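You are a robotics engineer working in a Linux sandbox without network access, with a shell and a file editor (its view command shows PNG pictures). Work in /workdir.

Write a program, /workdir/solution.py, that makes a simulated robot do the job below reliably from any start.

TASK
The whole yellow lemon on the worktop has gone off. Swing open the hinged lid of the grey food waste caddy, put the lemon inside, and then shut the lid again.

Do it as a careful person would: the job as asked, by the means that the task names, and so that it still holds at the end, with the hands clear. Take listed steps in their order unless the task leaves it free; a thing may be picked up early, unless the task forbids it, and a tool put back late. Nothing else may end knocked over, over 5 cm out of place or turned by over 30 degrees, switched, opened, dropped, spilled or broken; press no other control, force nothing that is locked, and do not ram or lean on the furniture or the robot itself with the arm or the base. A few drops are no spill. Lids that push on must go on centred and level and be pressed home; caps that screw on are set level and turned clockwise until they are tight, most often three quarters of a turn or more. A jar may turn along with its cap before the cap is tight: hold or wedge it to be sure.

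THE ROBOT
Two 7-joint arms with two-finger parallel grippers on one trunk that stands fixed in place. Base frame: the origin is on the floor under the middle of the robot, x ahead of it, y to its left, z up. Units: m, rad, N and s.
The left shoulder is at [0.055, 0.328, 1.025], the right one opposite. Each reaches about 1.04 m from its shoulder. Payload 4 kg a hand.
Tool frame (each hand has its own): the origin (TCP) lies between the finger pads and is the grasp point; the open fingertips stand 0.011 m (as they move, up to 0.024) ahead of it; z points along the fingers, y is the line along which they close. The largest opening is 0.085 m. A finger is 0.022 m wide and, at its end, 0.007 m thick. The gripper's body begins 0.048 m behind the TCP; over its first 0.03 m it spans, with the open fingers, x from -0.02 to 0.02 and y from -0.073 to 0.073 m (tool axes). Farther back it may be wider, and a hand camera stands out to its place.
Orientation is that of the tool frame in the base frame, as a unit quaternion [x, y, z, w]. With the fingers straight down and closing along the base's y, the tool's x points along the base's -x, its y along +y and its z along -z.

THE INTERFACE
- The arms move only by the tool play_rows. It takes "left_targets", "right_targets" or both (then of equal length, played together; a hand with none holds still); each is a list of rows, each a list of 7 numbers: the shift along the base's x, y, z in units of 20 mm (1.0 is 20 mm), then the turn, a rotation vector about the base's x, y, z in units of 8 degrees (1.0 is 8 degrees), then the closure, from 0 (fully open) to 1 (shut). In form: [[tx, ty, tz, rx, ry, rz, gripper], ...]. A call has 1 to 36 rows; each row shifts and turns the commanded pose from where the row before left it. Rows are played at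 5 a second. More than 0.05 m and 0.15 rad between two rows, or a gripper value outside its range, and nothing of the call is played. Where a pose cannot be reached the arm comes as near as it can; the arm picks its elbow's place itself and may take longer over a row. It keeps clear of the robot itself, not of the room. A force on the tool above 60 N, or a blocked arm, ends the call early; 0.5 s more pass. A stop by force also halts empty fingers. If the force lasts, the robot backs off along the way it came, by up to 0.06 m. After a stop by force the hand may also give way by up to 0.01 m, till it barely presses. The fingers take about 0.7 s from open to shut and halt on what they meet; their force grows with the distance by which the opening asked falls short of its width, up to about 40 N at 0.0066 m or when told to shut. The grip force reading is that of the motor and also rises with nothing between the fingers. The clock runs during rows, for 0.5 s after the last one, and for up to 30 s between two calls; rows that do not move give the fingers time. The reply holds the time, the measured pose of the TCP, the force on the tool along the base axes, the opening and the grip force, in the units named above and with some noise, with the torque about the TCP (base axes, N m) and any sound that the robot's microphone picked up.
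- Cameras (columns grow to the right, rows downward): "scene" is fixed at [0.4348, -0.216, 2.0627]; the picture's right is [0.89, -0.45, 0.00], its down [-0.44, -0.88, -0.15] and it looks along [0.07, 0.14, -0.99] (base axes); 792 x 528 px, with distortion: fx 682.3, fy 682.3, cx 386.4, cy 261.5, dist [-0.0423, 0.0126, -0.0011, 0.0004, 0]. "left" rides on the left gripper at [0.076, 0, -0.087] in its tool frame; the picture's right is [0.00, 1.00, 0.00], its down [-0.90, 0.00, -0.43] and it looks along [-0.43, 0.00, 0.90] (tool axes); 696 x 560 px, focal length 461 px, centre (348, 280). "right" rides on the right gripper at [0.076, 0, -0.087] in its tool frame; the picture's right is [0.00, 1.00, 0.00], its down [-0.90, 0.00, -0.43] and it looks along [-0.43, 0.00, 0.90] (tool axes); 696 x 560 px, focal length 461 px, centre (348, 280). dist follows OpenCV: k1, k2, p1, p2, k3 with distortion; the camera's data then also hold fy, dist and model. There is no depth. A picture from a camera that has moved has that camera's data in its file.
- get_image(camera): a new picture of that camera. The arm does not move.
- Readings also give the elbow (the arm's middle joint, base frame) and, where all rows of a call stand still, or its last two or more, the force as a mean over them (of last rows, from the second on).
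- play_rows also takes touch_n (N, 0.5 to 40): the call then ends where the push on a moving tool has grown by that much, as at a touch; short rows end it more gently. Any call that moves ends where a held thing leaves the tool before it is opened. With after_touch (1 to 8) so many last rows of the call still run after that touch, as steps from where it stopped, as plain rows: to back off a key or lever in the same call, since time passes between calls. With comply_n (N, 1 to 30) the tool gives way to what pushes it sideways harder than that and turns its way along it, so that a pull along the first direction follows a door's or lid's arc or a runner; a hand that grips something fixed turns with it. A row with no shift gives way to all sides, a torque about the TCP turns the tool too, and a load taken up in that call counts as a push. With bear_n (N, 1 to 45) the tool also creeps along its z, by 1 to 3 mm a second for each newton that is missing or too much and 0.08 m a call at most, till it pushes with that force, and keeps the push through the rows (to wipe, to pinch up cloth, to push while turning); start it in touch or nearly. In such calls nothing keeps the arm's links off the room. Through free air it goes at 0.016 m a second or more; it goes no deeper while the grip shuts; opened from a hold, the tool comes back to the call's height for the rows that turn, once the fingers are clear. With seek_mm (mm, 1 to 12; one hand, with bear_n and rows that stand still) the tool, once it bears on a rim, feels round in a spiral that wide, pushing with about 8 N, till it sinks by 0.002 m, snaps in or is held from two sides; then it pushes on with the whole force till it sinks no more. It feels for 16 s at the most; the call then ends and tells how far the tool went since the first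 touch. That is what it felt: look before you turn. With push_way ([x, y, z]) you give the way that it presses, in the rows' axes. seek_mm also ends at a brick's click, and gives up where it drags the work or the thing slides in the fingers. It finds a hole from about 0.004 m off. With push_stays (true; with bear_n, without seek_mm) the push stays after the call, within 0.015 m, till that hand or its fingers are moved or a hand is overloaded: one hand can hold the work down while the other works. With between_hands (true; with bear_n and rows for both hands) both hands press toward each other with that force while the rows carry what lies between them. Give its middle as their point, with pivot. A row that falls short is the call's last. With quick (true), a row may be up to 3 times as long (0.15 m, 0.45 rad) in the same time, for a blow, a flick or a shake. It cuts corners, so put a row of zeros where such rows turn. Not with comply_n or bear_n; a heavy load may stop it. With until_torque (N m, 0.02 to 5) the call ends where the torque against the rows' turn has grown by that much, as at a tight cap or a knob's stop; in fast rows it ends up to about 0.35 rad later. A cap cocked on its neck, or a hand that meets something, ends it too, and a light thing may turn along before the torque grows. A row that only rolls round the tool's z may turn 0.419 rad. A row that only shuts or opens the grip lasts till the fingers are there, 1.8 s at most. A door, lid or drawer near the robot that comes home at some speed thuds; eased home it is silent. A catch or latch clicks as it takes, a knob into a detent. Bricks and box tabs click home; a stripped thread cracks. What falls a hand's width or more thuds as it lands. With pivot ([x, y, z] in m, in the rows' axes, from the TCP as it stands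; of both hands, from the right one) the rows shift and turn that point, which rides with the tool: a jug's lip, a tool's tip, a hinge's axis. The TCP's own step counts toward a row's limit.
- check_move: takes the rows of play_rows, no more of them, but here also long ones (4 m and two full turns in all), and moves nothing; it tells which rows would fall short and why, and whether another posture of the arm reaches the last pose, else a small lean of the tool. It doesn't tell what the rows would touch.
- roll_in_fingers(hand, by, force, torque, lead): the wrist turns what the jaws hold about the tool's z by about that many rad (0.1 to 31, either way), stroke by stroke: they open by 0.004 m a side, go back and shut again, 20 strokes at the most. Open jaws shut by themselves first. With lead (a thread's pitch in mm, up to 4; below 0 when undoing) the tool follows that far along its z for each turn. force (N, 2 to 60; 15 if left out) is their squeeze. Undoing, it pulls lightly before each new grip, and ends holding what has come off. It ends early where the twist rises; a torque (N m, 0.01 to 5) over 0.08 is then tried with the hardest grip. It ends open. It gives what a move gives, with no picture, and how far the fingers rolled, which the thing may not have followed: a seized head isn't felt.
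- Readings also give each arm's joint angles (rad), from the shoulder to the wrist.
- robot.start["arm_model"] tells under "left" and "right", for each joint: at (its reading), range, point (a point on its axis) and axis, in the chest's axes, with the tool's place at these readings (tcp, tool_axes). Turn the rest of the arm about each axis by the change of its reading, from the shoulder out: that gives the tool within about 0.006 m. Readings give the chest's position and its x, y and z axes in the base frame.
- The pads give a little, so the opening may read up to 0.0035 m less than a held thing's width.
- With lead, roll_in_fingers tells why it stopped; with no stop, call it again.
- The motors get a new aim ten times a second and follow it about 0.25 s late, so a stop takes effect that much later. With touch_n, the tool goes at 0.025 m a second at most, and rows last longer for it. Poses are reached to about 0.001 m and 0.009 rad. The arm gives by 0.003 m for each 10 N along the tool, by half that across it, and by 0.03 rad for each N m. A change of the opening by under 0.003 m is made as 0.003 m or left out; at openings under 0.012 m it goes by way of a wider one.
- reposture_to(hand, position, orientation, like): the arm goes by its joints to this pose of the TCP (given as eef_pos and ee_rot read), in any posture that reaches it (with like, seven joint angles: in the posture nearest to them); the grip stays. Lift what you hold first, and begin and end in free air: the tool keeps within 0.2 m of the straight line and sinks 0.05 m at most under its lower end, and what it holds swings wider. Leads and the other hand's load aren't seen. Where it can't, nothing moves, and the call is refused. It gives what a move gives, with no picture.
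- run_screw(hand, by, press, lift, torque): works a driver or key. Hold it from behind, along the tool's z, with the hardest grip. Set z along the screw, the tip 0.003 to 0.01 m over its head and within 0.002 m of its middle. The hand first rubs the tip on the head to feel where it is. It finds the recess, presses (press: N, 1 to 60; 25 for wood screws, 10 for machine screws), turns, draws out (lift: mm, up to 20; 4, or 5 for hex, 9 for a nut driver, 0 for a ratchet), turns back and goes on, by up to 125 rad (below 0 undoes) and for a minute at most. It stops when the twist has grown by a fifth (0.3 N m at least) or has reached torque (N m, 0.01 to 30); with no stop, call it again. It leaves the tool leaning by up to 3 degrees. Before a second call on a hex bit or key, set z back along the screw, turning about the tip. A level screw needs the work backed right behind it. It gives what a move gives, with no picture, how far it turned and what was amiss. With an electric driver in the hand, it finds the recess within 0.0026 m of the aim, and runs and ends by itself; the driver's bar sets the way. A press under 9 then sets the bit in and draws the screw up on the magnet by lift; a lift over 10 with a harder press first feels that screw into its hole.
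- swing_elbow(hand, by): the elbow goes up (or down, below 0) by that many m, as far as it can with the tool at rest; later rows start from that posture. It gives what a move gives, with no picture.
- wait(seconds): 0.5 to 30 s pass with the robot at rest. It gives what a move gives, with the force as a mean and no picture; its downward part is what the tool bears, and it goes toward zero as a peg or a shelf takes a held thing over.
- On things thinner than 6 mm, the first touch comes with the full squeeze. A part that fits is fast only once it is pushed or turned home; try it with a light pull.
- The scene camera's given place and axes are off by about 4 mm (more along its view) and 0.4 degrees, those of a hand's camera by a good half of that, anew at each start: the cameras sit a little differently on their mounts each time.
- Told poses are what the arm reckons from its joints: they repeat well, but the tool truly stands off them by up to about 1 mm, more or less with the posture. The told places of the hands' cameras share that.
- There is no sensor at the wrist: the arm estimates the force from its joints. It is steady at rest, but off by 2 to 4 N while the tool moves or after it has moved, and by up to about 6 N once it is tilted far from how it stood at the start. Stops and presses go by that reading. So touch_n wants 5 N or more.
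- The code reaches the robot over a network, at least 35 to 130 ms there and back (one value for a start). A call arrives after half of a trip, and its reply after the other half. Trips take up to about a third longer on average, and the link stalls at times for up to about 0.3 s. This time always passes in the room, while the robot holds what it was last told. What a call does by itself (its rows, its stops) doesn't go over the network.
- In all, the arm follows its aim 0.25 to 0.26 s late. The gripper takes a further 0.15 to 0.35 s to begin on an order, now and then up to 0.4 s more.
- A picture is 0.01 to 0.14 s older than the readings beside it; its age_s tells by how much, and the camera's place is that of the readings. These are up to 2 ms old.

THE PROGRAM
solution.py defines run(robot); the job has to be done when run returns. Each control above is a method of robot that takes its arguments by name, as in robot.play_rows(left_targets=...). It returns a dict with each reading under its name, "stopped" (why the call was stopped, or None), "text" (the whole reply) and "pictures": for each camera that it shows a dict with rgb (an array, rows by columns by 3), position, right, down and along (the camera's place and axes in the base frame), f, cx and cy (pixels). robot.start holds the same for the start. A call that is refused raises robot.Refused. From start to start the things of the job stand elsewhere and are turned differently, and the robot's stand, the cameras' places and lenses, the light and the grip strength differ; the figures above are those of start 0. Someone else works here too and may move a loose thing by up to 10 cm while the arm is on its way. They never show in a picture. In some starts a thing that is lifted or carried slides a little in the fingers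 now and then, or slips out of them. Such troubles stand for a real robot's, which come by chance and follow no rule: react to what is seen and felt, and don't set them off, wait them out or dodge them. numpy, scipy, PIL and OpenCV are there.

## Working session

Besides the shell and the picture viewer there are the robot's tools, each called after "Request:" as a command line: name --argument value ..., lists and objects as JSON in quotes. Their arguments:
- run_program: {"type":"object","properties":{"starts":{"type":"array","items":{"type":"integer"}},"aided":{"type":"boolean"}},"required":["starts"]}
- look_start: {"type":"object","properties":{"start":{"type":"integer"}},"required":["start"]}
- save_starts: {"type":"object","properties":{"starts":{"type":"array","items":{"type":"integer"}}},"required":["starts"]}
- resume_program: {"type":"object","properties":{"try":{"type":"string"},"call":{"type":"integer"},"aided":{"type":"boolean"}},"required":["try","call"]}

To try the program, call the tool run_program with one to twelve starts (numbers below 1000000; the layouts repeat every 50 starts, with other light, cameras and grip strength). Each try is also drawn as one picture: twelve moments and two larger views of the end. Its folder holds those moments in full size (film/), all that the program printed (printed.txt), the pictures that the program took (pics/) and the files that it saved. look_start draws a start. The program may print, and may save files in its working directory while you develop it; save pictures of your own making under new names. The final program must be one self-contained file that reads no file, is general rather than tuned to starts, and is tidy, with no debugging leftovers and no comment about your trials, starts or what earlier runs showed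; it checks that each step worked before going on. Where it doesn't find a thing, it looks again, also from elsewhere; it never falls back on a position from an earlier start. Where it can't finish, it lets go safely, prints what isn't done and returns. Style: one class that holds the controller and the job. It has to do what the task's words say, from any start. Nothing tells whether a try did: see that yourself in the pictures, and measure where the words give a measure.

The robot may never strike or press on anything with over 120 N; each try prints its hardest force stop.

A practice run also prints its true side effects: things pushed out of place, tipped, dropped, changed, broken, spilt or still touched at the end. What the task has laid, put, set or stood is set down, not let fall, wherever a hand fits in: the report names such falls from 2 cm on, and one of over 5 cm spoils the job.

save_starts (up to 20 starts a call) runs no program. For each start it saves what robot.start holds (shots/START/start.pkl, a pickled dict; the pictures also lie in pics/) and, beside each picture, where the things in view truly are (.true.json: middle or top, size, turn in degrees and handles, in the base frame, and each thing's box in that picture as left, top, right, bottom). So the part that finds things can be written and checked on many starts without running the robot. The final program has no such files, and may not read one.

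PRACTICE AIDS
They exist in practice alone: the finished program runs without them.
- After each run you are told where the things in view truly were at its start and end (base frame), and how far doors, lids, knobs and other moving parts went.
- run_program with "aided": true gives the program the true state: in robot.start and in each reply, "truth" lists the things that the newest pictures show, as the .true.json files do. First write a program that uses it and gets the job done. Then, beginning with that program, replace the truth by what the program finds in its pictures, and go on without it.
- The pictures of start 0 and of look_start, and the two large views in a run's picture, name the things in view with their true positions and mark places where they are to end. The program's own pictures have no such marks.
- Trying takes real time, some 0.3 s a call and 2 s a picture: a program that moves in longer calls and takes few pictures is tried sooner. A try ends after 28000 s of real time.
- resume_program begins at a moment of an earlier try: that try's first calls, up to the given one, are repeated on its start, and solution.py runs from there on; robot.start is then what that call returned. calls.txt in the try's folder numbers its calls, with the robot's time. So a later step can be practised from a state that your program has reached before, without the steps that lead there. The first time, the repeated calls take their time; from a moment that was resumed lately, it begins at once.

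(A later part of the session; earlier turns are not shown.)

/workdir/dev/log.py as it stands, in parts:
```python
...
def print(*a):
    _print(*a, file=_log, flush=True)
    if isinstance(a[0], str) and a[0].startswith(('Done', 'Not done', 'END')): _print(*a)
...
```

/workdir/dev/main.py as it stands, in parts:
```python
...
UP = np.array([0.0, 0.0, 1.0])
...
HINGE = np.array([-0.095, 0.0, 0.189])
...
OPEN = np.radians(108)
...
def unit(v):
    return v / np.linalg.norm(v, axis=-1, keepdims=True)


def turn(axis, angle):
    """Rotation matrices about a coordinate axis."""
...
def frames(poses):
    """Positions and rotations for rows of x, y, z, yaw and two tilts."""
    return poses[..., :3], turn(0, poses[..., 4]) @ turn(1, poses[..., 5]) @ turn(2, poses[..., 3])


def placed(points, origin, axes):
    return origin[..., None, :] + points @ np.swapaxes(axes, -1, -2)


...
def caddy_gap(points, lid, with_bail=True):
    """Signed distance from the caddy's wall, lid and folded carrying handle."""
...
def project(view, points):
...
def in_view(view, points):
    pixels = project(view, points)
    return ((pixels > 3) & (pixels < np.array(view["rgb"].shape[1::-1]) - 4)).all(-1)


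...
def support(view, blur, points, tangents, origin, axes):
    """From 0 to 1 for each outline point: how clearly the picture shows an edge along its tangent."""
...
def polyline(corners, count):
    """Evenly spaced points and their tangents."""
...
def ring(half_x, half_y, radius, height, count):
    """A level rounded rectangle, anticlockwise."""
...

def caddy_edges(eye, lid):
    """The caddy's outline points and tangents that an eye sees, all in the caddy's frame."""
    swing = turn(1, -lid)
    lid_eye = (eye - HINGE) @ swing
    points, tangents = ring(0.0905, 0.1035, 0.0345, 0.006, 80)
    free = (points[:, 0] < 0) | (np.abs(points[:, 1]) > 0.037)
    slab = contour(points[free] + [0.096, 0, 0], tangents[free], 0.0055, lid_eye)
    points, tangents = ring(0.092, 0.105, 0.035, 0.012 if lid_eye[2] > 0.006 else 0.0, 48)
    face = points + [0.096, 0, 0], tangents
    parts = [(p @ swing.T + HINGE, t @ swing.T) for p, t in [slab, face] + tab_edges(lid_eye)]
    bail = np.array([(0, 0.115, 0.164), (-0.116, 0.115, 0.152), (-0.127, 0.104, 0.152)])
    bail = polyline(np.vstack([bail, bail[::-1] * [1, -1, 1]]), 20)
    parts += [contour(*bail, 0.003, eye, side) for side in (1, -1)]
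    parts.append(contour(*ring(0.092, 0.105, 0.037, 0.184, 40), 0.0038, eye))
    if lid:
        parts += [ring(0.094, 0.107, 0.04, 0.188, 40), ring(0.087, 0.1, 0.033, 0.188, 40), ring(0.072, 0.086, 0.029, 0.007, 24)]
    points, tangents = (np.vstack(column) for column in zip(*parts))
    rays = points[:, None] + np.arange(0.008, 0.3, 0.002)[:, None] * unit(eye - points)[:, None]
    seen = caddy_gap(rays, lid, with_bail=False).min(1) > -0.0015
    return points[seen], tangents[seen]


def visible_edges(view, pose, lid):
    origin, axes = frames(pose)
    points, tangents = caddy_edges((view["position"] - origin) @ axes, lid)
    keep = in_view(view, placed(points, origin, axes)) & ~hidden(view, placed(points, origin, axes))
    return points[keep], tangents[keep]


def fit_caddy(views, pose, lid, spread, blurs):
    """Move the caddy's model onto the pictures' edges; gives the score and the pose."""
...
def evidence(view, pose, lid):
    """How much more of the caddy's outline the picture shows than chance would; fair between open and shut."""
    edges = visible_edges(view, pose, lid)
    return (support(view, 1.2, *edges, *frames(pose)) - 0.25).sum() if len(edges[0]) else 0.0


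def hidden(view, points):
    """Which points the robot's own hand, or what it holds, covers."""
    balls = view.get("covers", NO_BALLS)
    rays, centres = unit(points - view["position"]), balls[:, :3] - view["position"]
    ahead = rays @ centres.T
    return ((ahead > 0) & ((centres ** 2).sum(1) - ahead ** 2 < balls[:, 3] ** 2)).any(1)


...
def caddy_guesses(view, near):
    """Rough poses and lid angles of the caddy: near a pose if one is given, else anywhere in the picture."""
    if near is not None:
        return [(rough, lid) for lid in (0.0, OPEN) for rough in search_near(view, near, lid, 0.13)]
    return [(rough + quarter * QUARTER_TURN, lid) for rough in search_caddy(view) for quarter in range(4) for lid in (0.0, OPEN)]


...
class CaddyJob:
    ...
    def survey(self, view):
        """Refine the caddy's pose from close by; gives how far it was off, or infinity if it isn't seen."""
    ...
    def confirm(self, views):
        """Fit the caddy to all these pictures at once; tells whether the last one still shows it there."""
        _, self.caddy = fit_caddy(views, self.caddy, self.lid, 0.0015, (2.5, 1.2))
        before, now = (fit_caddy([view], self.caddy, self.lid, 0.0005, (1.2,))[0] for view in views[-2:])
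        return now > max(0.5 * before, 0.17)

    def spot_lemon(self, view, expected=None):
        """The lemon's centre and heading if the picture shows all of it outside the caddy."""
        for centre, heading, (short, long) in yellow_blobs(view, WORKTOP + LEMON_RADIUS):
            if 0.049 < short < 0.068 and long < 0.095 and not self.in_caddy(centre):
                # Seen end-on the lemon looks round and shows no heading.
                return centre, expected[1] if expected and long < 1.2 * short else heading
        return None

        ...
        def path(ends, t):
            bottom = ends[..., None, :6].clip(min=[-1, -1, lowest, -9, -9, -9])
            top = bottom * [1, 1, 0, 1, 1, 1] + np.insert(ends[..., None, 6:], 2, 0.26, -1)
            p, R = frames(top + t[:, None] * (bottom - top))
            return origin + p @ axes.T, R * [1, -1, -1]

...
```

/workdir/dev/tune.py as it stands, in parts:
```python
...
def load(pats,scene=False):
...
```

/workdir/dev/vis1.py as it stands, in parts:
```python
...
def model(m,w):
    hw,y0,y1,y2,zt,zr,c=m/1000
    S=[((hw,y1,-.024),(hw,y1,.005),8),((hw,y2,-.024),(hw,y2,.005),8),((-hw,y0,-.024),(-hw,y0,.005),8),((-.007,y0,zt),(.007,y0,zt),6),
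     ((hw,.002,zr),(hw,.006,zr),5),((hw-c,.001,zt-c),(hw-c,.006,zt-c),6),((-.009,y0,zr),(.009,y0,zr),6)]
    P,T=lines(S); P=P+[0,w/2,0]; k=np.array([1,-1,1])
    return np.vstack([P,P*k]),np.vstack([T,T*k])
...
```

```bash
cd /workdir; cat > dev/cf3.py <<'E'
import pickle,sys,glob,numpy as np,cv2,os
sys.path.insert(0,'dev')
from main import *
np.set_printoptions(precision=2,suppress=True,linewidth=200)
D=pickle.load(open('dev/C.pkl','rb'))
def walls(eye,grow,taper):
    top,t=ring(0.088+grow,0.101+grow,0.033+grow,0.188,240)
    n=np.cross(t,UP); down=-taper*n-UP
    facing=((n-taper*UP)*(eye-top)).sum(1)>0
    ks=np.flatnonzero(facing!=np.roll(facing,1))
    return [polyline([top[k]+.02*down[k],top[k]+.18*down[k]],16) for k in ks]
# calibrate the walls
res={}
for grow in (-.001,0,.001,.002,.003,.004,.005):
  for taper in (.06,.07,.08,.09):
    S=[]
    for d in D[::2]:
        if d['moved']>.004: continue
        for v in d['views']:
            o,A=frames(d['caddy']); W=walls((v['position']-o)@A,grow,taper)
            if not W: continue
            p,t=(np.vstack(c) for c in zip(*W)); eye=(v['position']-o)@A
            k=in_view(v,placed(p,o,A))&~hidden(v,placed(p,o,A))&(caddy_gap(p[:,None]+np.arange(.03,.3,.004)[:,None]*unit(eye-p)[:,None],d['lid'],False).min(1)>-.004)
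            if k.sum(): S+=list(support(v,1.2,p[k],t[k],o,A))
    print(grow,taper,len(S),'%.3f'%np.mean(S),flush=True)
E
OMP_NUM_THREADS=1 python dev/cf3.py
```

```text
-0.001 0.06 3478 0.307
-0.001 0.07 3491 0.359
-0.001 0.08 3468 0.282
-0.001 0.09 3453 0.203
0 0.06 3503 0.241
0 0.07 3527 0.342
0 0.08 3500 0.375
0 0.09 3503 0.272
0.001 0.06 3536 0.177
0.001 0.07 3550 0.252
0.001 0.08 3532 0.375
0.001 0.09 3521 0.374
0.002 0.06 3579 0.132
0.002 0.07 3593 0.163
0.002 0.08 3575 0.259
0.002 0.09 3585 0.386
0.003 0.06 3627 0.120
0.003 0.07 3644 0.127
0.003 0.08 3611 0.156
0.003 0.09 3621 0.271
0.004 0.06 3697 0.120
0.004 0.07 3631 0.121
0.004 0.08 3627 0.127
0.004 0.09 3647 0.164
0.005 0.06 3731 0.115
0.005 0.07 3643 0.118
0.005 0.08 3636 0.124
0.005 0.09 3643 0.131
```

```bash
cd /workdir; cat > dev/cf3.py <<'E'
import pickle,sys,glob,numpy as np,cv2,os
sys.path.insert(0,'dev')
from main import *
np.set_printoptions(precision=2,suppress=True,linewidth=200)
D=pickle.load(open('dev/C.pkl','rb'))
def walls(eye,g1,g0,r1,r0):
    (top,t),(foot,_)=ring(0.088+g1,0.101+g1,r1,0.175,240),ring(0.074+g0,0.087+g0,r0,0.01,240)
    facing=(np.cross(t,top-foot)*(eye-top)).sum(1)>0
    return [polyline([top[k],foot[k]],16) for k in np.flatnonzero(facing!=np.roll(facing,1))]
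def score(*a):
    S=[]
    for d in D[::2]:
        if d['moved']>.004: continue
        for v in d['views']:
            o,A=frames(d['caddy']); eye=(v['position']-o)@A; W=walls(eye,*a)
            if not W: continue
            p,t=(np.vstack(c) for c in zip(*W))
            k=in_view(v,placed(p,o,A))&~hidden(v,placed(p,o,A))&(caddy_gap(p[:,None]+np.arange(.05,.3,.004)[:,None]*unit(eye-p)[:,None],d['lid'],False).min(1)>-.004)
            if k.sum(): S+=list(support(v,1.2,p[k],t[k],o,A))
    return np.mean(S)
x=np.array([0,0,.034,.029]); best=score(*x); print(x,best)
for st in (.001,.001,.0005):
    for i in range(4):
        for sg in (1,-1):
            while True:
                y=x.copy(); y[i]+=sg*st*(2 if i>1 else 1); s=score(*y)
                if s>best+1e-4: x,best=y,s
                else: break
    print(x*1000,best,flush=True)
E
OMP_NUM_THREADS=1 python dev/cf3.py
```

```text
[0.   0.   0.03 0.03] 0.23731045515013027
[ 2.  2. 38. 27.] 0.37239124428368187
[ 2.  2. 38. 27.] 0.37239124428368187
[ 2.   2.5 38.  29. ] 0.38381796458225265
```

```bash
cd /workdir; cat > dev/cf4.py <<'E'
import pickle,sys,glob,numpy as np,cv2,os
sys.path.insert(0,'dev')
import main
from main import *
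from multiprocessing import Pool
np.set_printoptions(precision=2,suppress=True,linewidth=200)
D=pickle.load(open('dev/C.pkl','rb'))
plain=main.caddy_edges
def walled(eye,lid):
    p,t=plain(eye,lid)
    (top,way),(foot,_)=ring(0.09,0.103,.038,0.175,240),ring(0.0765,0.0895,.029,0.01,240)
    facing=(np.cross(way,top-foot)*(eye-top)).sum(1)>0
    W=[polyline([top[k],foot[k]],16) for k in np.flatnonzero(facing!=np.roll(facing,1))]
    if not W: return p,t
    a,b=(np.vstack(c) for c in zip(*W))
    k=caddy_gap(a[:,None]+np.arange(.05,.3,.004)[:,None]*unit(eye-a)[:,None],lid,False).min(1)>-.004
    return np.vstack([p,a[k]]),np.vstack([t,b[k]])
WAYS=turn(2,np.arange(4)*np.pi/4)[...,0]
def weakest(v,pose,lid,blur):
    p,t=visible_edges(v,pose,lid)
    if len(p)<20: return 0
    o,A=frames(pose); n=unit(np.cross(t,p-(v['position']-o)@A)); w=(n@WAYS.T)**2
    return (support(v,blur,p,t,o,A)@w/(w.sum(0)+1)).min()
def feats(v,pose,lid):
    out=[]
    for E in (plain,walled):
        main.caddy_edges=E
        s,q=fit_caddy([v],pose,lid,.0005,(1.2,))
        out+=[s,weakest(v,q,lid,1.2),weakest(v,q,lid,2.5)]
    return out
def one(i):
    d=D[i]; rng=np.random.default_rng(i); R=[]
    b=feats(d['views'][1],d['caddy'],d['lid']); v=d['views'][2]
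    R.append([i,d['lid'],d['moved'],0,*b,*feats(v,d['caddy'],d['lid'])])
    if d['moved']<.004:
        for k in range(8):
            m=rng.uniform(.02,.1); a=k*np.pi/4+d['caddy'][3]+rng.normal()*.15
            R.append([i,d['lid'],m,1,*b,*feats(v,d['caddy']+[m*np.cos(a),m*np.sin(a),0,rng.normal()*m,0,0],d['lid'])])
    for v in d['views']: v.pop('gradients',None)
    return R
with Pool(2) as p: R=np.vstack(p.map(one,range(len(D))))
np.save('dev/R.npy',R)
E
time OMP_NUM_THREADS=1 python dev/cf4.py; python - <<'E'
import numpy as np
np.set_printoptions(precision=2,suppress=True,linewidth=200)
R=np.load('/workdir/dev/R.npy'); pos=R[:,2]<.004; real=~pos&(R[:,3]==0); syn=R[:,3]==1
for j,n in enumerate(['mean','weak1.2','weak2.5','W mean','W weak1.2','W weak2.5']):
    b,a=R[:,4+j],R[:,10+j]
    print(n,'pos abs',np.percentile(a[pos],[0,1,5,50]),'ratio',np.percentile((a/b)[pos],[0,1,5,50]),'| syn abs',np.percentile(a[syn],[50,95,99,100]),'ratio',np.percentile((a/b)[syn],[50,95,99,100]))
    print('    real',a[real],(a/b)[real])
print(R[real,2])
E
```

```text
mean pos abs [0.16 0.24 0.33 0.49] ratio [0.39 0.64 0.78 0.97] | syn abs [0.16 0.4  0.49 0.59] ratio [0.33 0.91 1.41 1.96]
    real [0.26 0.27 0.08 0.37 0.16 0.06 0.05 0.1  0.05 0.05 0.06 0.07 0.43] [0.44 0.5  0.14 0.97 0.34 0.1  0.1  0.19 0.13 0.14 0.15 0.16 1.1 ]
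weak1.2 pos abs [0.01 0.03 0.08 0.34] ratio [0.05 0.16 0.3  0.95] | syn abs [0.04 0.14 0.22 0.33] ratio [0.11 0.46 0.85 2.3 ]
    real [0.09 0.14 0.04 0.23 0.06 0.04 0.04 0.05 0.04 0.04 0.04 0.05 0.02] [1.13 0.3  0.08 0.62 4.93 0.08 0.11 0.12 0.13 0.13 0.13 0.13 0.09]
weak2.5 pos abs [0.02 0.02 0.04 0.36] ratio [0.06 0.09 0.18 0.9 ] | syn abs [0.04 0.17 0.28 0.4 ] ratio [0.12 0.54 1.09 2.55]
    real [0.09 0.17 0.05 0.24 0.04 0.05 0.05 0.05 0.04 0.03 0.05 0.05 0.03] [1.4  0.33 0.1  0.56 2.79 0.1  0.13 0.1  0.13 0.11 0.13 0.13 0.15]
W mean pos abs [0.16 0.29 0.32 0.49] ratio [0.39 0.77 0.8  0.98] | syn abs [0.15 0.36 0.44 0.53] ratio [0.31 0.81 1.34 1.83]
    real [0.23 0.24 0.06 0.42 0.15 0.03 0.11 0.1  0.04 0.03 0.04 0.05 0.4 ] [0.39 0.45 0.12 1.1  0.35 0.06 0.23 0.2  0.11 0.09 0.11 0.13 1.  ]
W weak1.2 pos abs [0.02 0.08 0.21 0.38] ratio [0.22 0.27 0.57 0.96] | syn abs [0.04 0.14 0.23 0.32] ratio [0.11 0.36 0.62 1.08]
    real [0.08 0.12 0.03 0.3  0.05 0.03 0.05 0.07 0.04 0.03 0.03 0.05 0.02] [0.23 0.24 0.06 0.95 1.61 0.06 0.1  0.15 0.11 0.09 0.1  0.13 0.07]
W weak2.5 pos abs [0.04 0.08 0.2  0.4 ] ratio [0.18 0.32 0.53 0.95] | syn abs [0.05 0.16 0.28 0.4 ] ratio [0.11 0.4  0.66 0.99]
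    real [0.1  0.15 0.03 0.32 0.04 0.03 0.06 0.08 0.03 0.04 0.04 0.05 0.02] [0.27 0.26 0.06 0.85 2.28 0.06 0.13 0.17 0.1  0.11 0.11 0.14 0.07]
[0.06 0.06 0.05 0.04 0.02 0.07 0.06 0.06 0.07 0.09 0.07 0.09 0.08]
real	0m49.209s
user	1m33.941s
sys	0m1.687s
```

```bash
cd /workdir; cat > dev/cf5.py <<'E'
import re
src=open('dev/cf4.py').read().split('def one')[0]; exec(src)
main.caddy_edges=walled
R=np.load('dev/R.npy'); pos=R[:,2]<.004
P=R[pos]; P=P[np.argsort(P[:,14])][:5]; N=R[~pos&(R[:,3]==0)]; N=N[np.argsort(-N[:,14])][:1]
ims=[]
for r in np.vstack([P,N]):
    d=D[int(r[0])]; print(d['f'],d['t'],r[1:],d['caddy'][:2],d['true'])
    v=d['views'][2]; im=v['rgb'].copy(); q=fit_caddy([v],d['caddy'],d['lid'],.0005,(1.2,))[1]
    p,t=visible_edges(v,q,d['lid']); s=support(v,1.2,p,t,*frames(q))
    for u,k in zip(project(v,placed(p,*frames(q))),s): cv2.circle(im,tuple(np.round(u).astype(int)),2,(0,255,0) if k>.25 else (255,0,0),-1)
    ims.append(cv2.resize(im,None,fx=.8,fy=.8,interpolation=cv2.INTER_AREA))
cv2.imwrite('dev/z.png',np.vstack([np.hstack(ims[:3]),np.hstack(ims[3:])])[...,::-1])
E
python dev/cf5.py
```

```text
runs/022_start22/views.pkl 381.3 [0.   0.   0.   0.23 0.07 0.05 0.23 0.11 0.12 0.38 0.01 0.02 0.35 0.02 0.04] [0.61 0.  ] [0.62 0.01]
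runs/024_start20/views.pkl 40.0 [0.   0.   0.   0.41 0.36 0.38 0.41 0.36 0.38 0.16 0.08 0.07 0.16 0.08 0.07] [ 0.65 -0.12] [ 0.65 -0.12]
runs/022_start22/views.pkl 341.5 [0.   0.   0.   0.22 0.08 0.09 0.21 0.14 0.12 0.4  0.12 0.14 0.37 0.08 0.09] [0.61 0.  ] [0.62 0.01]
runs/022_start20/views.pkl 36.5 [0.   0.   0.   0.37 0.33 0.37 0.37 0.32 0.35 0.34 0.1  0.1  0.33 0.1  0.09] [ 0.65 -0.12] [ 0.65 -0.12]
runs/033_start134/views.pkl 41.6 [0.   0.   0.   0.44 0.11 0.06 0.42 0.25 0.24 0.51 0.14 0.13 0.46 0.14 0.13] [ 0.65 -0.27] [ 0.65 -0.27]
runs/024_start20/views.pkl 68.9 [0.   0.04 0.   0.38 0.36 0.42 0.38 0.32 0.38 0.37 0.23 0.24 0.42 0.3  0.32] [ 0.63 -0.15] [ 0.62 -0.16]
```

View /workdir/dev/z.png

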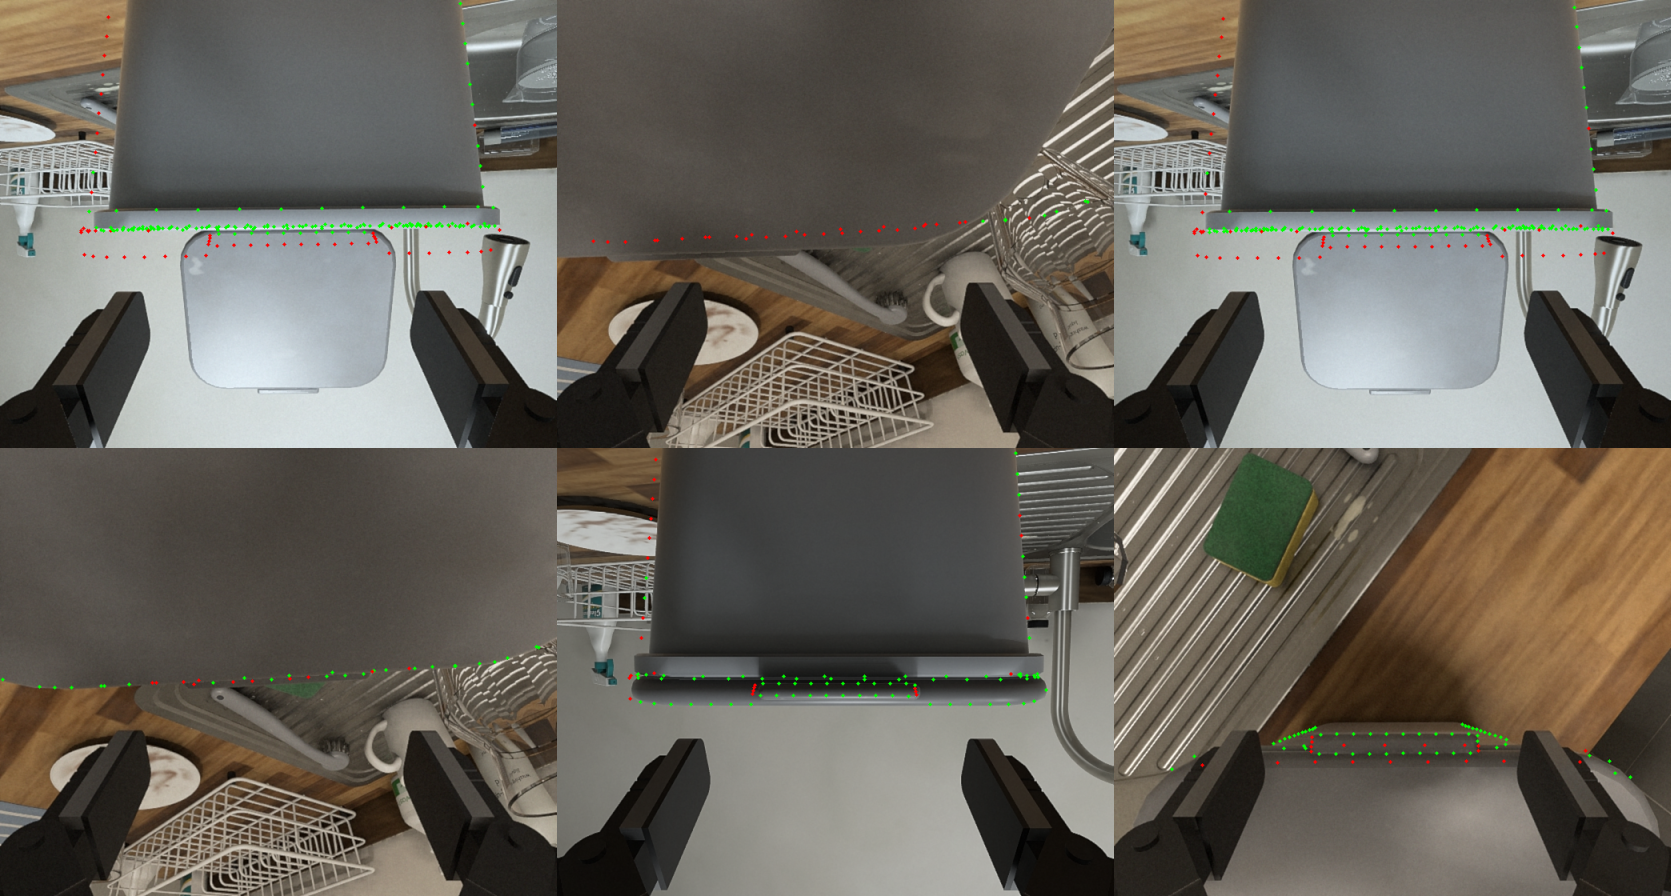

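```bash
cd /workdir; python - <<'E'
s=open('dev/main.py').read()
old="""    points, tangents = (np.vstack(column) for column in zip(*parts))
    rays = points[:, None] + np.arange(0.008, 0.3, 0.002)[:, None] * unit(eye - points)[:, None]
    seen = caddy_gap(rays, lid, with_bail=False).min(1) > -0.0015
    return points[seen], tangents[seen]
"""
new="""    return [np.vstack(column) for column in zip(unblocked(parts, eye, lid, 0.008, 0.0015), unblocked(wall_edges(eye), eye, lid, 0.05, 0.004))]
"""
assert old in s
s=s.replace(old,new)
s=s.replace('''def caddy_edges(eye, lid):''','''def wall_edges(eye):
    """The silhouettes of the caddy's tapered wall as an eye sees them; from straight above there are none."""
    (top, way), (foot, _) = ring(0.09, 0.103, 0.038, 0.175, 240), ring(0.0765, 0.0895, 0.029, 0.01, 240)
    facing = (np.cross(way, top - foot) * (eye - top)).sum(1) > 0
    return [polyline([top[k], foot[k]], 16) for k in np.flatnonzero(facing != np.roll(facing, 1))]


def unblocked(lines, eye, lid, start, graze):
    """The points and tangents of outlines whose rays to the eye, from a distance on, no more than graze the caddy."""
    points, tangents = (np.vstack(column) for column in zip(np.zeros((2, 0, 3)), *lines))
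    rays = points[:, None] + np.arange(start, 0.3, 0.002)[:, None] * unit(eye - points)[:, None]
    seen = caddy_gap(rays, lid, with_bail=False).min(1) > -graze
    return points[seen], tangents[seen]


def caddy_edges(eye, lid):''')
s=s.replace('''def hidden(view, points):''','''def anchoring(view, pose, lid):
    """From 0 to 1: how well the picture's edges pin the caddy to its place, in the worst level direction."""
    (points, tangents), (origin, axes) = visible_edges(view, pose, lid), frames(pose)
    if len(points) < 20:
        return 0.0
    normals = unit(np.cross(tangents, points - (view["position"] - origin) @ axes))
    weights = (normals @ turn(2, np.arange(4) * np.pi / 4)[..., 0].T) ** 2
    return (support(view, 1.2, points, tangents, origin, axes) @ weights / (weights.sum(0) + 1)).min()


def hidden(view, points):''')
old=s[s.index("        before, now = (fit_caddy([view]"):s.index("    def spot_lemon")]
new="""        before, now = (anchoring(view, fit_caddy([view], self.caddy, self.lid, 0.0005, (1.2,))[1], self.lid) for view in views[-2:])
        return now > max(0.45 * before, 0.14)

"""
s=s.replace(old,new)
open('dev/main.py','w').write(s)
E
cat > dev/cf6.py <<'E'
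"""Replay of reach_tab's looks and of the scene searches, new against old model."""
import pickle,sys,glob,numpy as np,cv2,os
sys.path.insert(0,'dev')
import main,main_v8
from main import *
from multiprocessing import Pool
np.set_printoptions(precision=2,suppress=True,linewidth=200)
def truth(v):
    c,l=v['truth'].get('food waste caddy'),v['truth'].get('food waste caddy lid')
    return None if not(c and l) else (np.r_[c['centre'][:2],.9,np.radians(c['yaw']-90),0,0],l['now'],np.array(l['handles'][0]))
def taberr(pose,lid,h):
    o,A=frames(pose); L=A@turn(1,-lid); return (o+A@HINGE+L@[.1965,0,.004]-h)@L*1000
def one(f):
    try: V=pickle.load(open(f,'rb'))
    except Exception: return []
    out=[]
    for i in range(2,len(V)):
        if not(all(v.get('why')=='reach_tab' for v in V[i-2:i+1]) and V[i]['t']-V[i-1]['t']<3 and V[i-1]['t']-V[i-2]['t']<9 and truth(V[i])): continue
        T,now,h=truth(V[i]); lid=V[i]['lid']; start=V[i-2]['caddy']
        if abs(np.radians(now)-lid)>.1 or np.cos(T[3]-V[i]['caddy'][3])<0: continue
        moved=np.linalg.norm(h-truth(V[i-1])[2]); row=[f,V[i]['t'],lid,moved]
        for M in (main_v8,main):
            j=object.__new__(M.CaddyJob); j.caddy,j.lid=start,lid; views=[v['view'] for v in V[i-2:i+1]]
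            off=j.survey(views[0]); s=M.fit_caddy(views[:1],j.caddy,lid,.0001,(1.2,))[0]; a=j.confirm(views[:2]); b=j.confirm(views)
            row+=[off,s,a,b,*taberr(j.caddy,lid,h)]
        A=[anchoring(v,fit_caddy([v],j.caddy,lid,.0005,(1.2,))[1],lid) for v in views]; neg=[]
        rng=np.random.default_rng(i)
        for k in range(8):
            m=rng.uniform(.02,.1); a=k*np.pi/4+j.caddy[3]+rng.normal()*.15
            neg.append(anchoring(views[2],fit_caddy(views[2:],j.caddy+[m*np.cos(a),m*np.sin(a),0,rng.normal()*m,0,0],lid,.0005,(1.2,))[1],lid))
        out.append(row+A+neg)
    return out
if __name__=='__main__':
    with Pool(2) as p: R=sum(p.map(one,sorted(glob.glob('runs/02[4-9]*/views.pkl')+glob.glob('runs/03*/views.pkl')),1),[])
    pickle.dump(R,open('dev/R6.pkl','wb'))
E
time OMP_NUM_THREADS=1 python dev/cf6.py; cat > dev/cf7.py <<'E'
import pickle,numpy as np
np.set_printoptions(precision=2,suppress=True,linewidth=200)
R0=pickle.load(open('dev/R6.pkl','rb')); R=np.array([r[1:] for r in R0],float); pos=R[:,2]<.004; print(len(R),pos.sum())
for n,o in (('old',3),('new',10)):
    X=R[:,o:o+7]
    print(n,'survey fail',(X[:,0]>.045).sum(),'score',np.percentile(X[:,1],[0,5,50]),'c1 fail',(X[:,2]==0).sum(),'c2 fail pos',(X[pos,3]==0).sum(),'c2 pass neg',X[~pos,3].sum())
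    for lid in (0,1):
        k=pos&((R[:,1]>0)==lid); print('  lid',lid,'mean',X[k,4:].mean(0),'sd',X[k,4:].std(0),'max',np.abs(X[k,4:]).max(0))
A=R[:,17:20]; N=R[pos,20:]
print('anch',[np.percentile(A[pos,k],[0,2,5,50]) for k in range(3)],'ratio',[np.percentile(A[pos,k+1]/A[pos,k],[0,2,5,50]) for k in range(2)])
print('real neg',A[~pos,2],A[~pos,2]/A[~pos,1])
for c,k in ((.14,.45),(.15,.5),(.17,.5),(.16,.55),(.18,.55),(.2,.6)):
    print(c,k,'reject pos',(A[pos,2]<np.maximum(c,k*A[pos,1])).sum(),(A[pos,1]<np.maximum(c,k*A[pos,0])).sum(),'accept syn %.3f'%(N>np.maximum(c,k*A[pos,1:2])).mean())
for r,x in zip(R0,R):
    if x[2]<.004 and (x[18:20].min()<.22 or np.abs(x[14:17]).max()>3): print(r[0],x[:2],x[7:10],x[14:17],x[17:20])
E
python dev/cf7.py
```

```text
122 111
old survey fail 0 score [0.42 0.44 0.53] c1 fail 0 c2 fail pos 0 c2 pass neg 1.0
  lid 0 mean [-0.57  0.18  0.4 ] sd [1.36 0.72 0.85] max [3.69 1.6  1.69]
  lid 1 mean [-0.44  0.16 -0.11] sd [0.77 0.82 0.96] max [1.93 2.52 2.5 ]
new survey fail 0 score [0.38 0.42 0.52] c1 fail 1 c2 fail pos 1 c2 pass neg 0.0
  lid 0 mean [-0.68  0.17  0.42] sd [1.45 0.76 0.82] max [3.67 1.74 2.11]
  lid 1 mean [-0.46  0.16 -0.13] sd [0.76 0.81 0.98] max [2.04 2.51 2.52]
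anch [array([0.34, 0.36, 0.38, 0.48]), array([0.24, 0.27, 0.28, 0.42]), array([0.13, 0.23, 0.26, 0.39])] ratio [array([0.53, 0.6 , 0.64, 0.88]), array([0.32, 0.51, 0.66, 0.97])]
real neg [0.04 0.08 0.06 0.03 0.04 0.06 0.03 0.03 0.03 0.04 0.03] [0.08 0.23 2.67 0.06 0.1  0.14 0.1  0.08 0.09 0.13 0.08]
0.14 0.45 reject pos 1 0 accept syn 0.010
0.15 0.5 reject pos 3 0 accept syn 0.010
0.17 0.5 reject pos 3 0 accept syn 0.009
0.16 0.55 reject pos 3 1 accept syn 0.006
0.18 0.55 reject pos 3 1 accept syn 0.006
0.2 0.6 reject pos 4 2 accept syn 0.003
runs/025_start54/views.pkl [36.8  0. ] [-3.01 -1.07  1.69] [-3.4  -0.81  1.86] [0.48 0.48 0.44]
runs/031_start134/views.pkl [41.9  0. ] [-1.03  0.88 -0.03] [-3.08  0.49 -0.05] [0.39 0.29 0.37]
runs/031_start96/views.pkl [38.6  0. ] [ 1.1  -0.36  1.15] [ 1.13 -0.34  1.19] [0.41 0.41 0.2 ]
runs/033_start134/views.pkl [41.6  0. ] [2.46 1.55 0.06] [-3.19  1.12 -0.82] [0.41 0.33 0.37]
runs/034_start111/views.pkl [36.8  0. ] [-3.61 -0.51 -0.1 ] [-3.67 -0.42  0.08] [0.5  0.38 0.34]
runs/036_start84/views.pkl [75.2  0. ] [-2.84  0.35  1.16] [-3.1   0.32  1.1 ] [0.45 0.4  0.37]
runs/036_start96/views.pkl [39.7  0. ] [ 1.05 -0.32  1.19] [ 1.04 -0.29  1.2 ] [0.41 0.41 0.13]
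real	2m20.273s
user	4m17.728s
sys	0m13.766s
```

```bash
cd /workdir; cat > dev/cf8.py <<'E'
import sys; sys.path.insert(0,'dev')
from cf6 import *
ims=[]
for f,t0 in (('runs/036_start96/views.pkl',39.7),('runs/031_start96/views.pkl',38.6),('runs/036_start84/views.pkl',75.2)):
    V=pickle.load(open(f,'rb')); i=int(np.argmin([abs(v['t']-t0) for v in V])); lid=V[i]['lid']
    j=object.__new__(CaddyJob); j.caddy,j.lid=V[i-2]['caddy'],lid; views=[v['view'] for v in V[i-2:i+1]]
    j.survey(views[0]); j.confirm(views[:2]); j.confirm(views)
    for v in views[1:]:
        im=v['rgb'].copy(); q=fit_caddy([v],j.caddy,lid,.0005,(1.2,))[1]
        p,t=visible_edges(v,q,lid); o,A=frames(q); s=support(v,1.2,p,t,o,A)
        n=unit(np.cross(t,p-(v['position']-o)@A)); w=(n@turn(2,np.arange(4)*np.pi/4)[...,0].T)**2; print(len(p),w.sum(0),s@w/w.sum(0))
        for u,k in zip(project(v,placed(p,o,A)),s): cv2.circle(im,tuple(np.round(u).astype(int)),2,(0,255,0) if k>.25 else (255,0,0),-1)
        ims.append(cv2.resize(im,None,fx=.8,fy=.8,interpolation=cv2.INTER_AREA))
cv2.imwrite('dev/z.png',np.vstack([np.hstack(ims[::2]),np.hstack(ims[1::2])])[...,::-1])
E
python dev/cf8.py
```

```text
56 [22.81 17.67 13.13 18.27] [0.46 0.47 0.44 0.44]
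41 [19.73 12.61  4.69 11.81] [0.52 0.46 0.21 0.45]
56 [22.88 17.77 13.19 18.3 ] [0.45 0.45 0.43 0.43]
41 [19.76 12.63  4.7  11.83] [0.49 0.42 0.15 0.43]
206 [ 2.87 12.95 22.98 12.9 ] [0.5  0.4  0.4  0.43]
96 [ 5.85 15.22 23.65 14.27] [0.54 0.47 0.42 0.41]
```

View /workdir/dev/z.png

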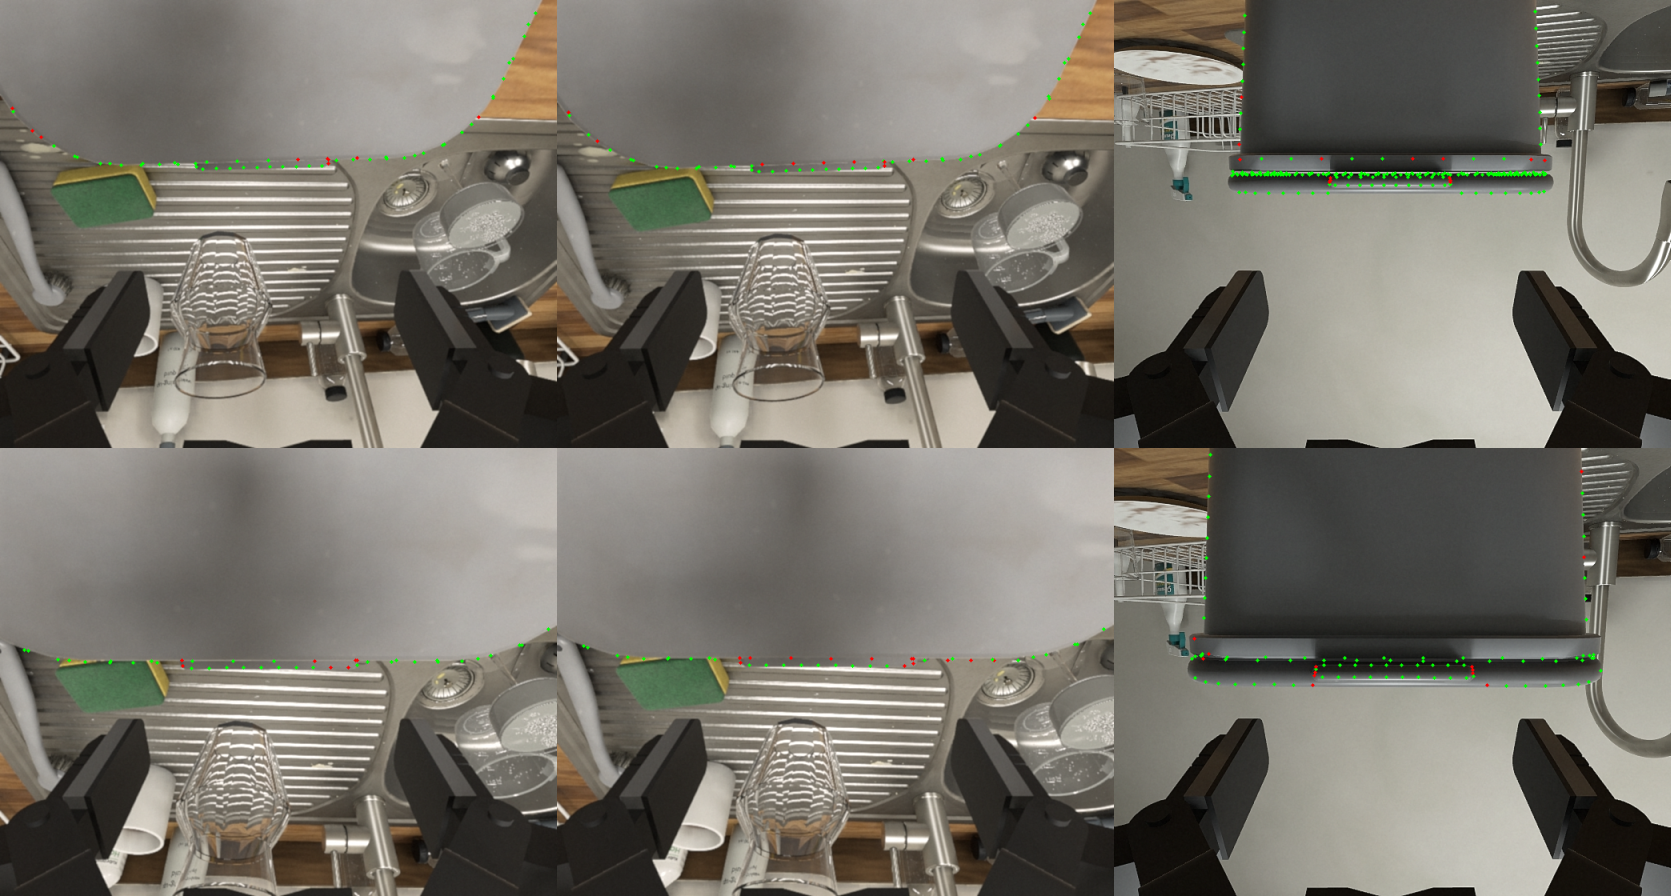

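```bash
cd /workdir; python - <<'E'
s=open('dev/main.py').read()
old="""    return (support(view, 1.2, points, tangents, origin, axes) @ weights / (weights.sum(0) + 1)).min()
"""
new="""    # A direction that hardly any edge crosses gets the benefit of the doubt.
    return ((support(view, 1.2, points, tangents, origin, axes) @ weights + 1) / (weights.sum(0) + 2.5)).min()
"""
assert old in s
s=s.replace(old,new).replace("return now > max(0.45 * before, 0.14)","return now > max(0.45 * before, 0.17)")
open('dev/main.py','w').write(s)
E
sed -i 's/for c,k in .*/for c,k in ((.15,.4),(.17,.45),(.18,.45),(.2,.45),(.18,.5),(.2,.5),(.2,.55)):/' dev/cf7.py; OMP_NUM_THREADS=1 python dev/cf6.py; python dev/cf7.py
```

```text
122 111
old survey fail 0 score [0.42 0.44 0.53] c1 fail 0 c2 fail pos 0 c2 pass neg 1.0
  lid 0 mean [-0.56  0.16  0.39] sd [1.35 0.73 0.88] max [3.73 1.6  1.69]
  lid 1 mean [-0.44  0.16 -0.11] sd [0.76 0.82 0.96] max [1.93 2.56 2.5 ]
new survey fail 0 score [0.38 0.42 0.52] c1 fail 1 c2 fail pos 0 c2 pass neg 1.0
  lid 0 mean [-0.65  0.18  0.39] sd [1.42 0.76 0.86] max [3.4  1.74 2.1 ]
  lid 1 mean [-0.46  0.16 -0.14] sd [0.76 0.81 0.98] max [2.04 2.47 2.52]
anch [array([0.35, 0.37, 0.39, 0.48]), array([0.28, 0.3 , 0.32, 0.44]), array([0.24, 0.28, 0.32, 0.43])] ratio [array([0.59, 0.66, 0.7 , 0.93]), array([0.56, 0.69, 0.75, 0.98])]
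real neg [0.07 0.17 0.11 0.06 0.07 0.08 0.05 0.05 0.06 0.07 0.1 ] [0.14 0.45 1.83 0.12 0.16 0.19 0.16 0.16 0.19 0.21 0.28]
0.15 0.4 reject pos 0 0 accept syn 0.054
0.17 0.45 reject pos 0 0 accept syn 0.032
0.18 0.45 reject pos 0 0 accept syn 0.027
0.2 0.45 reject pos 0 0 accept syn 0.023
0.18 0.5 reject pos 0 0 accept syn 0.020
0.2 0.5 reject pos 0 0 accept syn 0.018
0.2 0.55 reject pos 0 0 accept syn 0.012
runs/025_start54/views.pkl [36.8  0. ] [-3.01 -1.07  1.69] [-3.4  -0.81  1.86] [0.49 0.49 0.46]
runs/031_start134/views.pkl [41.9  0. ] [-1.03  0.88 -0.03] [-3.08  0.49 -0.05] [0.4  0.32 0.4 ]
runs/033_start134/views.pkl [41.6  0. ] [2.46 1.55 0.06] [-3.19  1.12 -0.82] [0.41 0.35 0.39]
```

```bash
cd /workdir; cat > dev/fc2.py <<'E'
"""Replay of the scene searches and the surveys, new against old model."""
import sys; sys.path.insert(0,'dev')
from cf6 import *
def one(f):
    try: V=pickle.load(open(f,'rb'))
    except Exception: return []
    out=[]; n=0
    for i,v in enumerate(V):
        if not truth(v) or v['view']['rgb'].std()<2: continue
        T,now,h=truth(v)
        if 5<now<100: continue
        lid=OPEN if now>50 else 0.
        if v['camera']=='scene' and (i==0 or (lid and n==0)):
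            n+=lid>0; row=['scene',f,v['t'],lid]
            for M in (main_v8,main):
                fits=[(v['view'],M.fit_caddy([v['view']],r,l,.008,(3,1.5,.8))[1],l) for r,l in M.caddy_guesses(v['view'],None)]
                ev=np.array([M.evidence(*x) for x in fits]); good=np.array([x[2]==lid and np.linalg.norm(x[1][:2]-T[:2])<.03 and np.cos(x[1][3]-T[3])>.98 for x in fits])
                row+=[ev[good].max(initial=0),ev[~good].max(initial=0),np.linalg.norm(fits[ev.argmax()][1][:2]-T[:2])*1000]
            out.append(row)
        elif v['why'] in('put_in','swing_once') and v['caddy'] is not None and v['lid']==lid and V[i-1]['why']!='put_in':
            row=[v['why'],f,v['t'],lid]
            for M in (main_v8,main):
                j=object.__new__(M.CaddyJob); j.caddy,j.lid=v['caddy'],lid; off=j.survey(v['view'])
                row+=[off,M.fit_caddy([v['view']],j.caddy,lid,.0001,(1.2,))[0],np.linalg.norm(j.caddy[:2]-T[:2])*1000]
            out.append(row)
    return out
if __name__=='__main__':
    with Pool(2) as p: R=sum(p.map(one,sorted(glob.glob('runs/02[56]*/views.pkl')+glob.glob('runs/03[136]*/views.pkl')),1),[])
    pickle.dump(R,open('dev/R7.pkl','wb'))
    for why in ('scene','put_in','swing_once'):
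        for lid in (0,OPEN):
            X=np.array([r[4:] for r in R if r[0]==why and r[3]==lid])
            if not len(X): continue
            print(why,lid,len(X))
            for o in (0,3):
                print('   ',[np.percentile(X[:,o+k],[0,5,50,95,100]) for k in range(3)],np.percentile(X[:,o]-X[:,o+1],[0,5,50]) if why=='scene' else '')
E
OMP_NUM_THREADS=1 timeout 3000 python dev/fc2.py
```

```text
scene 0 42
    [array([46.65, 54.72, 74.06, 83.91, 93.21]), array([23.79, 43.94, 54.58, 62.52, 69.14]), array([ 1.88,  2.94,  6.46, 13.49, 15.66])] [-3.72  3.18 20.85]
    [array([ 54.9 ,  67.06,  79.97,  89.95, 103.61]), array([ 31.49,  50.5 ,  63.94,  71.13, 103.12]), array([ 2.74,  2.94,  6.47, 13.74, 15.58])] [-3.86  4.44 20.73]
scene 1.8849555921538759 42
    [array([  0.  ,  76.78, 108.56, 124.84, 139.64]), array([21.7 , 49.06, 66.37, 81.56, 84.3 ]), array([  1.44,   3.09,   6.52,  11.73, 526.47])] [-21.7   18.07  42.67]
    [array([  0.  ,  85.28, 118.42, 136.72, 149.52]), array([ 21.95,  52.78,  74.86,  96.55, 102.36]), array([  2.87,   2.97,   6.66,  11.94, 436.52])] [-21.95  19.47  43.35]
put_in 1.8849555921538759 38
    [array([0.  , 0.  , 0.  , 0.01,  nan]), array([0.01, 0.45, 0.54, 0.57, 0.58]), array([ 0.17,  0.28,  1.08,  2.39, 67.67])] 
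    [array([0.  , 0.  , 0.  , 0.01,  nan]), array([0.01, 0.4 , 0.54, 0.57, 0.58]), array([ 0.19,  0.31,  1.12,  2.78, 67.67])] 
swing_once 0 37
    [array([0.  , 0.  , 0.  , 0.01, 0.01]), array([0.44, 0.46, 0.51, 0.56, 0.58]), array([0.18, 0.41, 1.4 , 2.8 , 4.4 ])] 
    [array([0.  , 0.  , 0.  , 0.  , 0.01]), array([0.41, 0.45, 0.51, 0.56, 0.58]), array([0.18, 0.38, 1.39, 2.85, 4.2 ])] 
swing_once 1.8849555921538759 38
    [array([0.  , 0.  , 0.01, 0.02, 0.03]), array([0.42, 0.44, 0.55, 0.64, 0.67]), array([0.35, 0.4 , 1.51, 3.37, 3.93])] 
    [array([0.  , 0.  , 0.01, 0.02, 0.03]), array([0.41, 0.42, 0.54, 0.63, 0.67]), array([0.36, 0.53, 1.53, 3.07, 3.5 ])] 
numpy/lib/_function_base_impl.py:4671: RuntimeWarning: invalid value encountered in subtract
  diff_b_a = subtract(b, a)
```

```bash
cd /workdir; sed -i 's/return now > max(0.45 \* before, 0.17)/return now > max(0.5 * before, 0.19)/' dev/main.py; python - <<'E'
import pickle,numpy as np
R=pickle.load(open('dev/R7.pkl','rb'))
for r in R:
    if r[0]=='scene' and r[7]-r[8]<6 or r[0]!='scene' and not (r[7]<.045 and r[8]>.4): print(r[:4],np.round(r[4:],3))
E
```

```text
['put_in', 'runs/031_start197/views.pkl', 97.3, np.float64(1.8849555921538759)] [       inf 1.5000e-02 6.7666e+01        inf 1.5000e-02 6.7666e+01]
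['scene', 'runs/031_start49/views.pkl', 20.3, 0.0] [65.426 69.143  4.555 76.278 80.141  3.727]
['scene', 'runs/031_start49/views.pkl', 100.3, np.float64(1.8849555921538759)] [  0.     21.703 526.468   0.     21.945 436.523]
['scene', 'runs/031_start96/views.pkl', 19.9, 0.0] [64.616 61.445  4.564 74.932 70.436  4.647]
['scene', 'runs/033_start116/views.pkl', 20.5, 0.0] [ 93.21   67.723   4.902 103.615 103.123   4.967]
['scene', 'runs/033_start146/views.pkl', 21.3, 0.0] [63.759 59.231  2.624 72.224 66.443  2.758]
['scene', 'runs/033_start96/views.pkl', 19.9, 0.0] [64.691 61.431  4.311 74.991 70.54   4.607]
['scene', 'runs/036_start96/views.pkl', 19.9, 0.0] [64.697 61.564  4.445 74.966 70.521  4.513]
```

```bash
cd /workdir; cat > dev/fc3.py <<'E'
import sys; sys.path.insert(0,'dev')
from cf6 import *
for f in ('runs/033_start116/views.pkl','runs/031_start49/views.pkl'):
    v=pickle.load(open(f,'rb'))[0]; print(truth(v))
    for M in (main_v8,main):
        fits=[(v['view'],M.fit_caddy([v['view']],r,l,.008,(3,1.5,.8))[1],l) for r,l in M.caddy_guesses(v['view'],None)]
        ev=np.array([M.evidence(*x) for x in fits])
        for k in np.argsort(-ev)[:4]: print(M.__name__,'%.1f'%ev[k],np.round(fits[k][1],3),fits[k][2])
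E
OMP_NUM_THREADS=1 python dev/fc3.py
```

```text
(array([ 0.65, -0.07,  0.9 ,  0.14,  0.  ,  0.  ]), -0.0, array([ 0.75, -0.05,  1.09]))
main_v8 93.8 [ 0.66 -0.07  0.9   0.14  0.   -0.  ] 0.0
main_v8 67.8 [ 0.66 -0.07  0.9   3.28 -0.   -0.  ] 0.0
main_v8 39.7 [ 0.65 -0.07  0.9   3.31  0.    0.  ] 1.8849555921538759
main_v8 35.8 [ 0.65 -0.09  0.9   4.87 -0.    0.  ] 0.0
main 104.7 [ 0.66 -0.07  0.9   0.14  0.   -0.  ] 0.0
main 103.3 [ 0.66 -0.07  0.9   3.3   0.    0.  ] 0.0
main 70.1 [ 0.65 -0.07  0.9   3.31 -0.    0.  ] 1.8849555921538759
main 48.1 [ 0.65 -0.09  0.9   4.88 -0.   -0.  ] 0.0
(array([ 0.65, -0.34,  0.9 , -1.55,  0.  ,  0.  ]), -0.0, array([ 0.65, -0.44,  1.09]))
main_v8 69.3 [ 0.65 -0.34  0.9   1.58 -0.    0.  ] 0.0
main_v8 65.3 [ 0.65 -0.34  0.9   4.73  0.    0.  ] 0.0
main_v8 46.4 [ 0.65 -0.35  0.9   1.59 -0.    0.  ] 1.8849555921538759
main_v8 21.6 [ 0.2  -0.04  0.9   3.14  0.    0.  ] 1.8849555921538759
main 83.1 [ 0.65 -0.34  0.9   1.56 -0.    0.  ] 0.0
main 76.2 [ 0.65 -0.34  0.9   4.73 -0.    0.  ] 0.0
main 56.4 [ 0.65 -0.35  0.9   1.59 -0.   -0.  ] 1.8849555921538759
main 25.1 [ 0.65 -0.36  0.9   4.73  0.    0.  ] 1.8849555921538759
```

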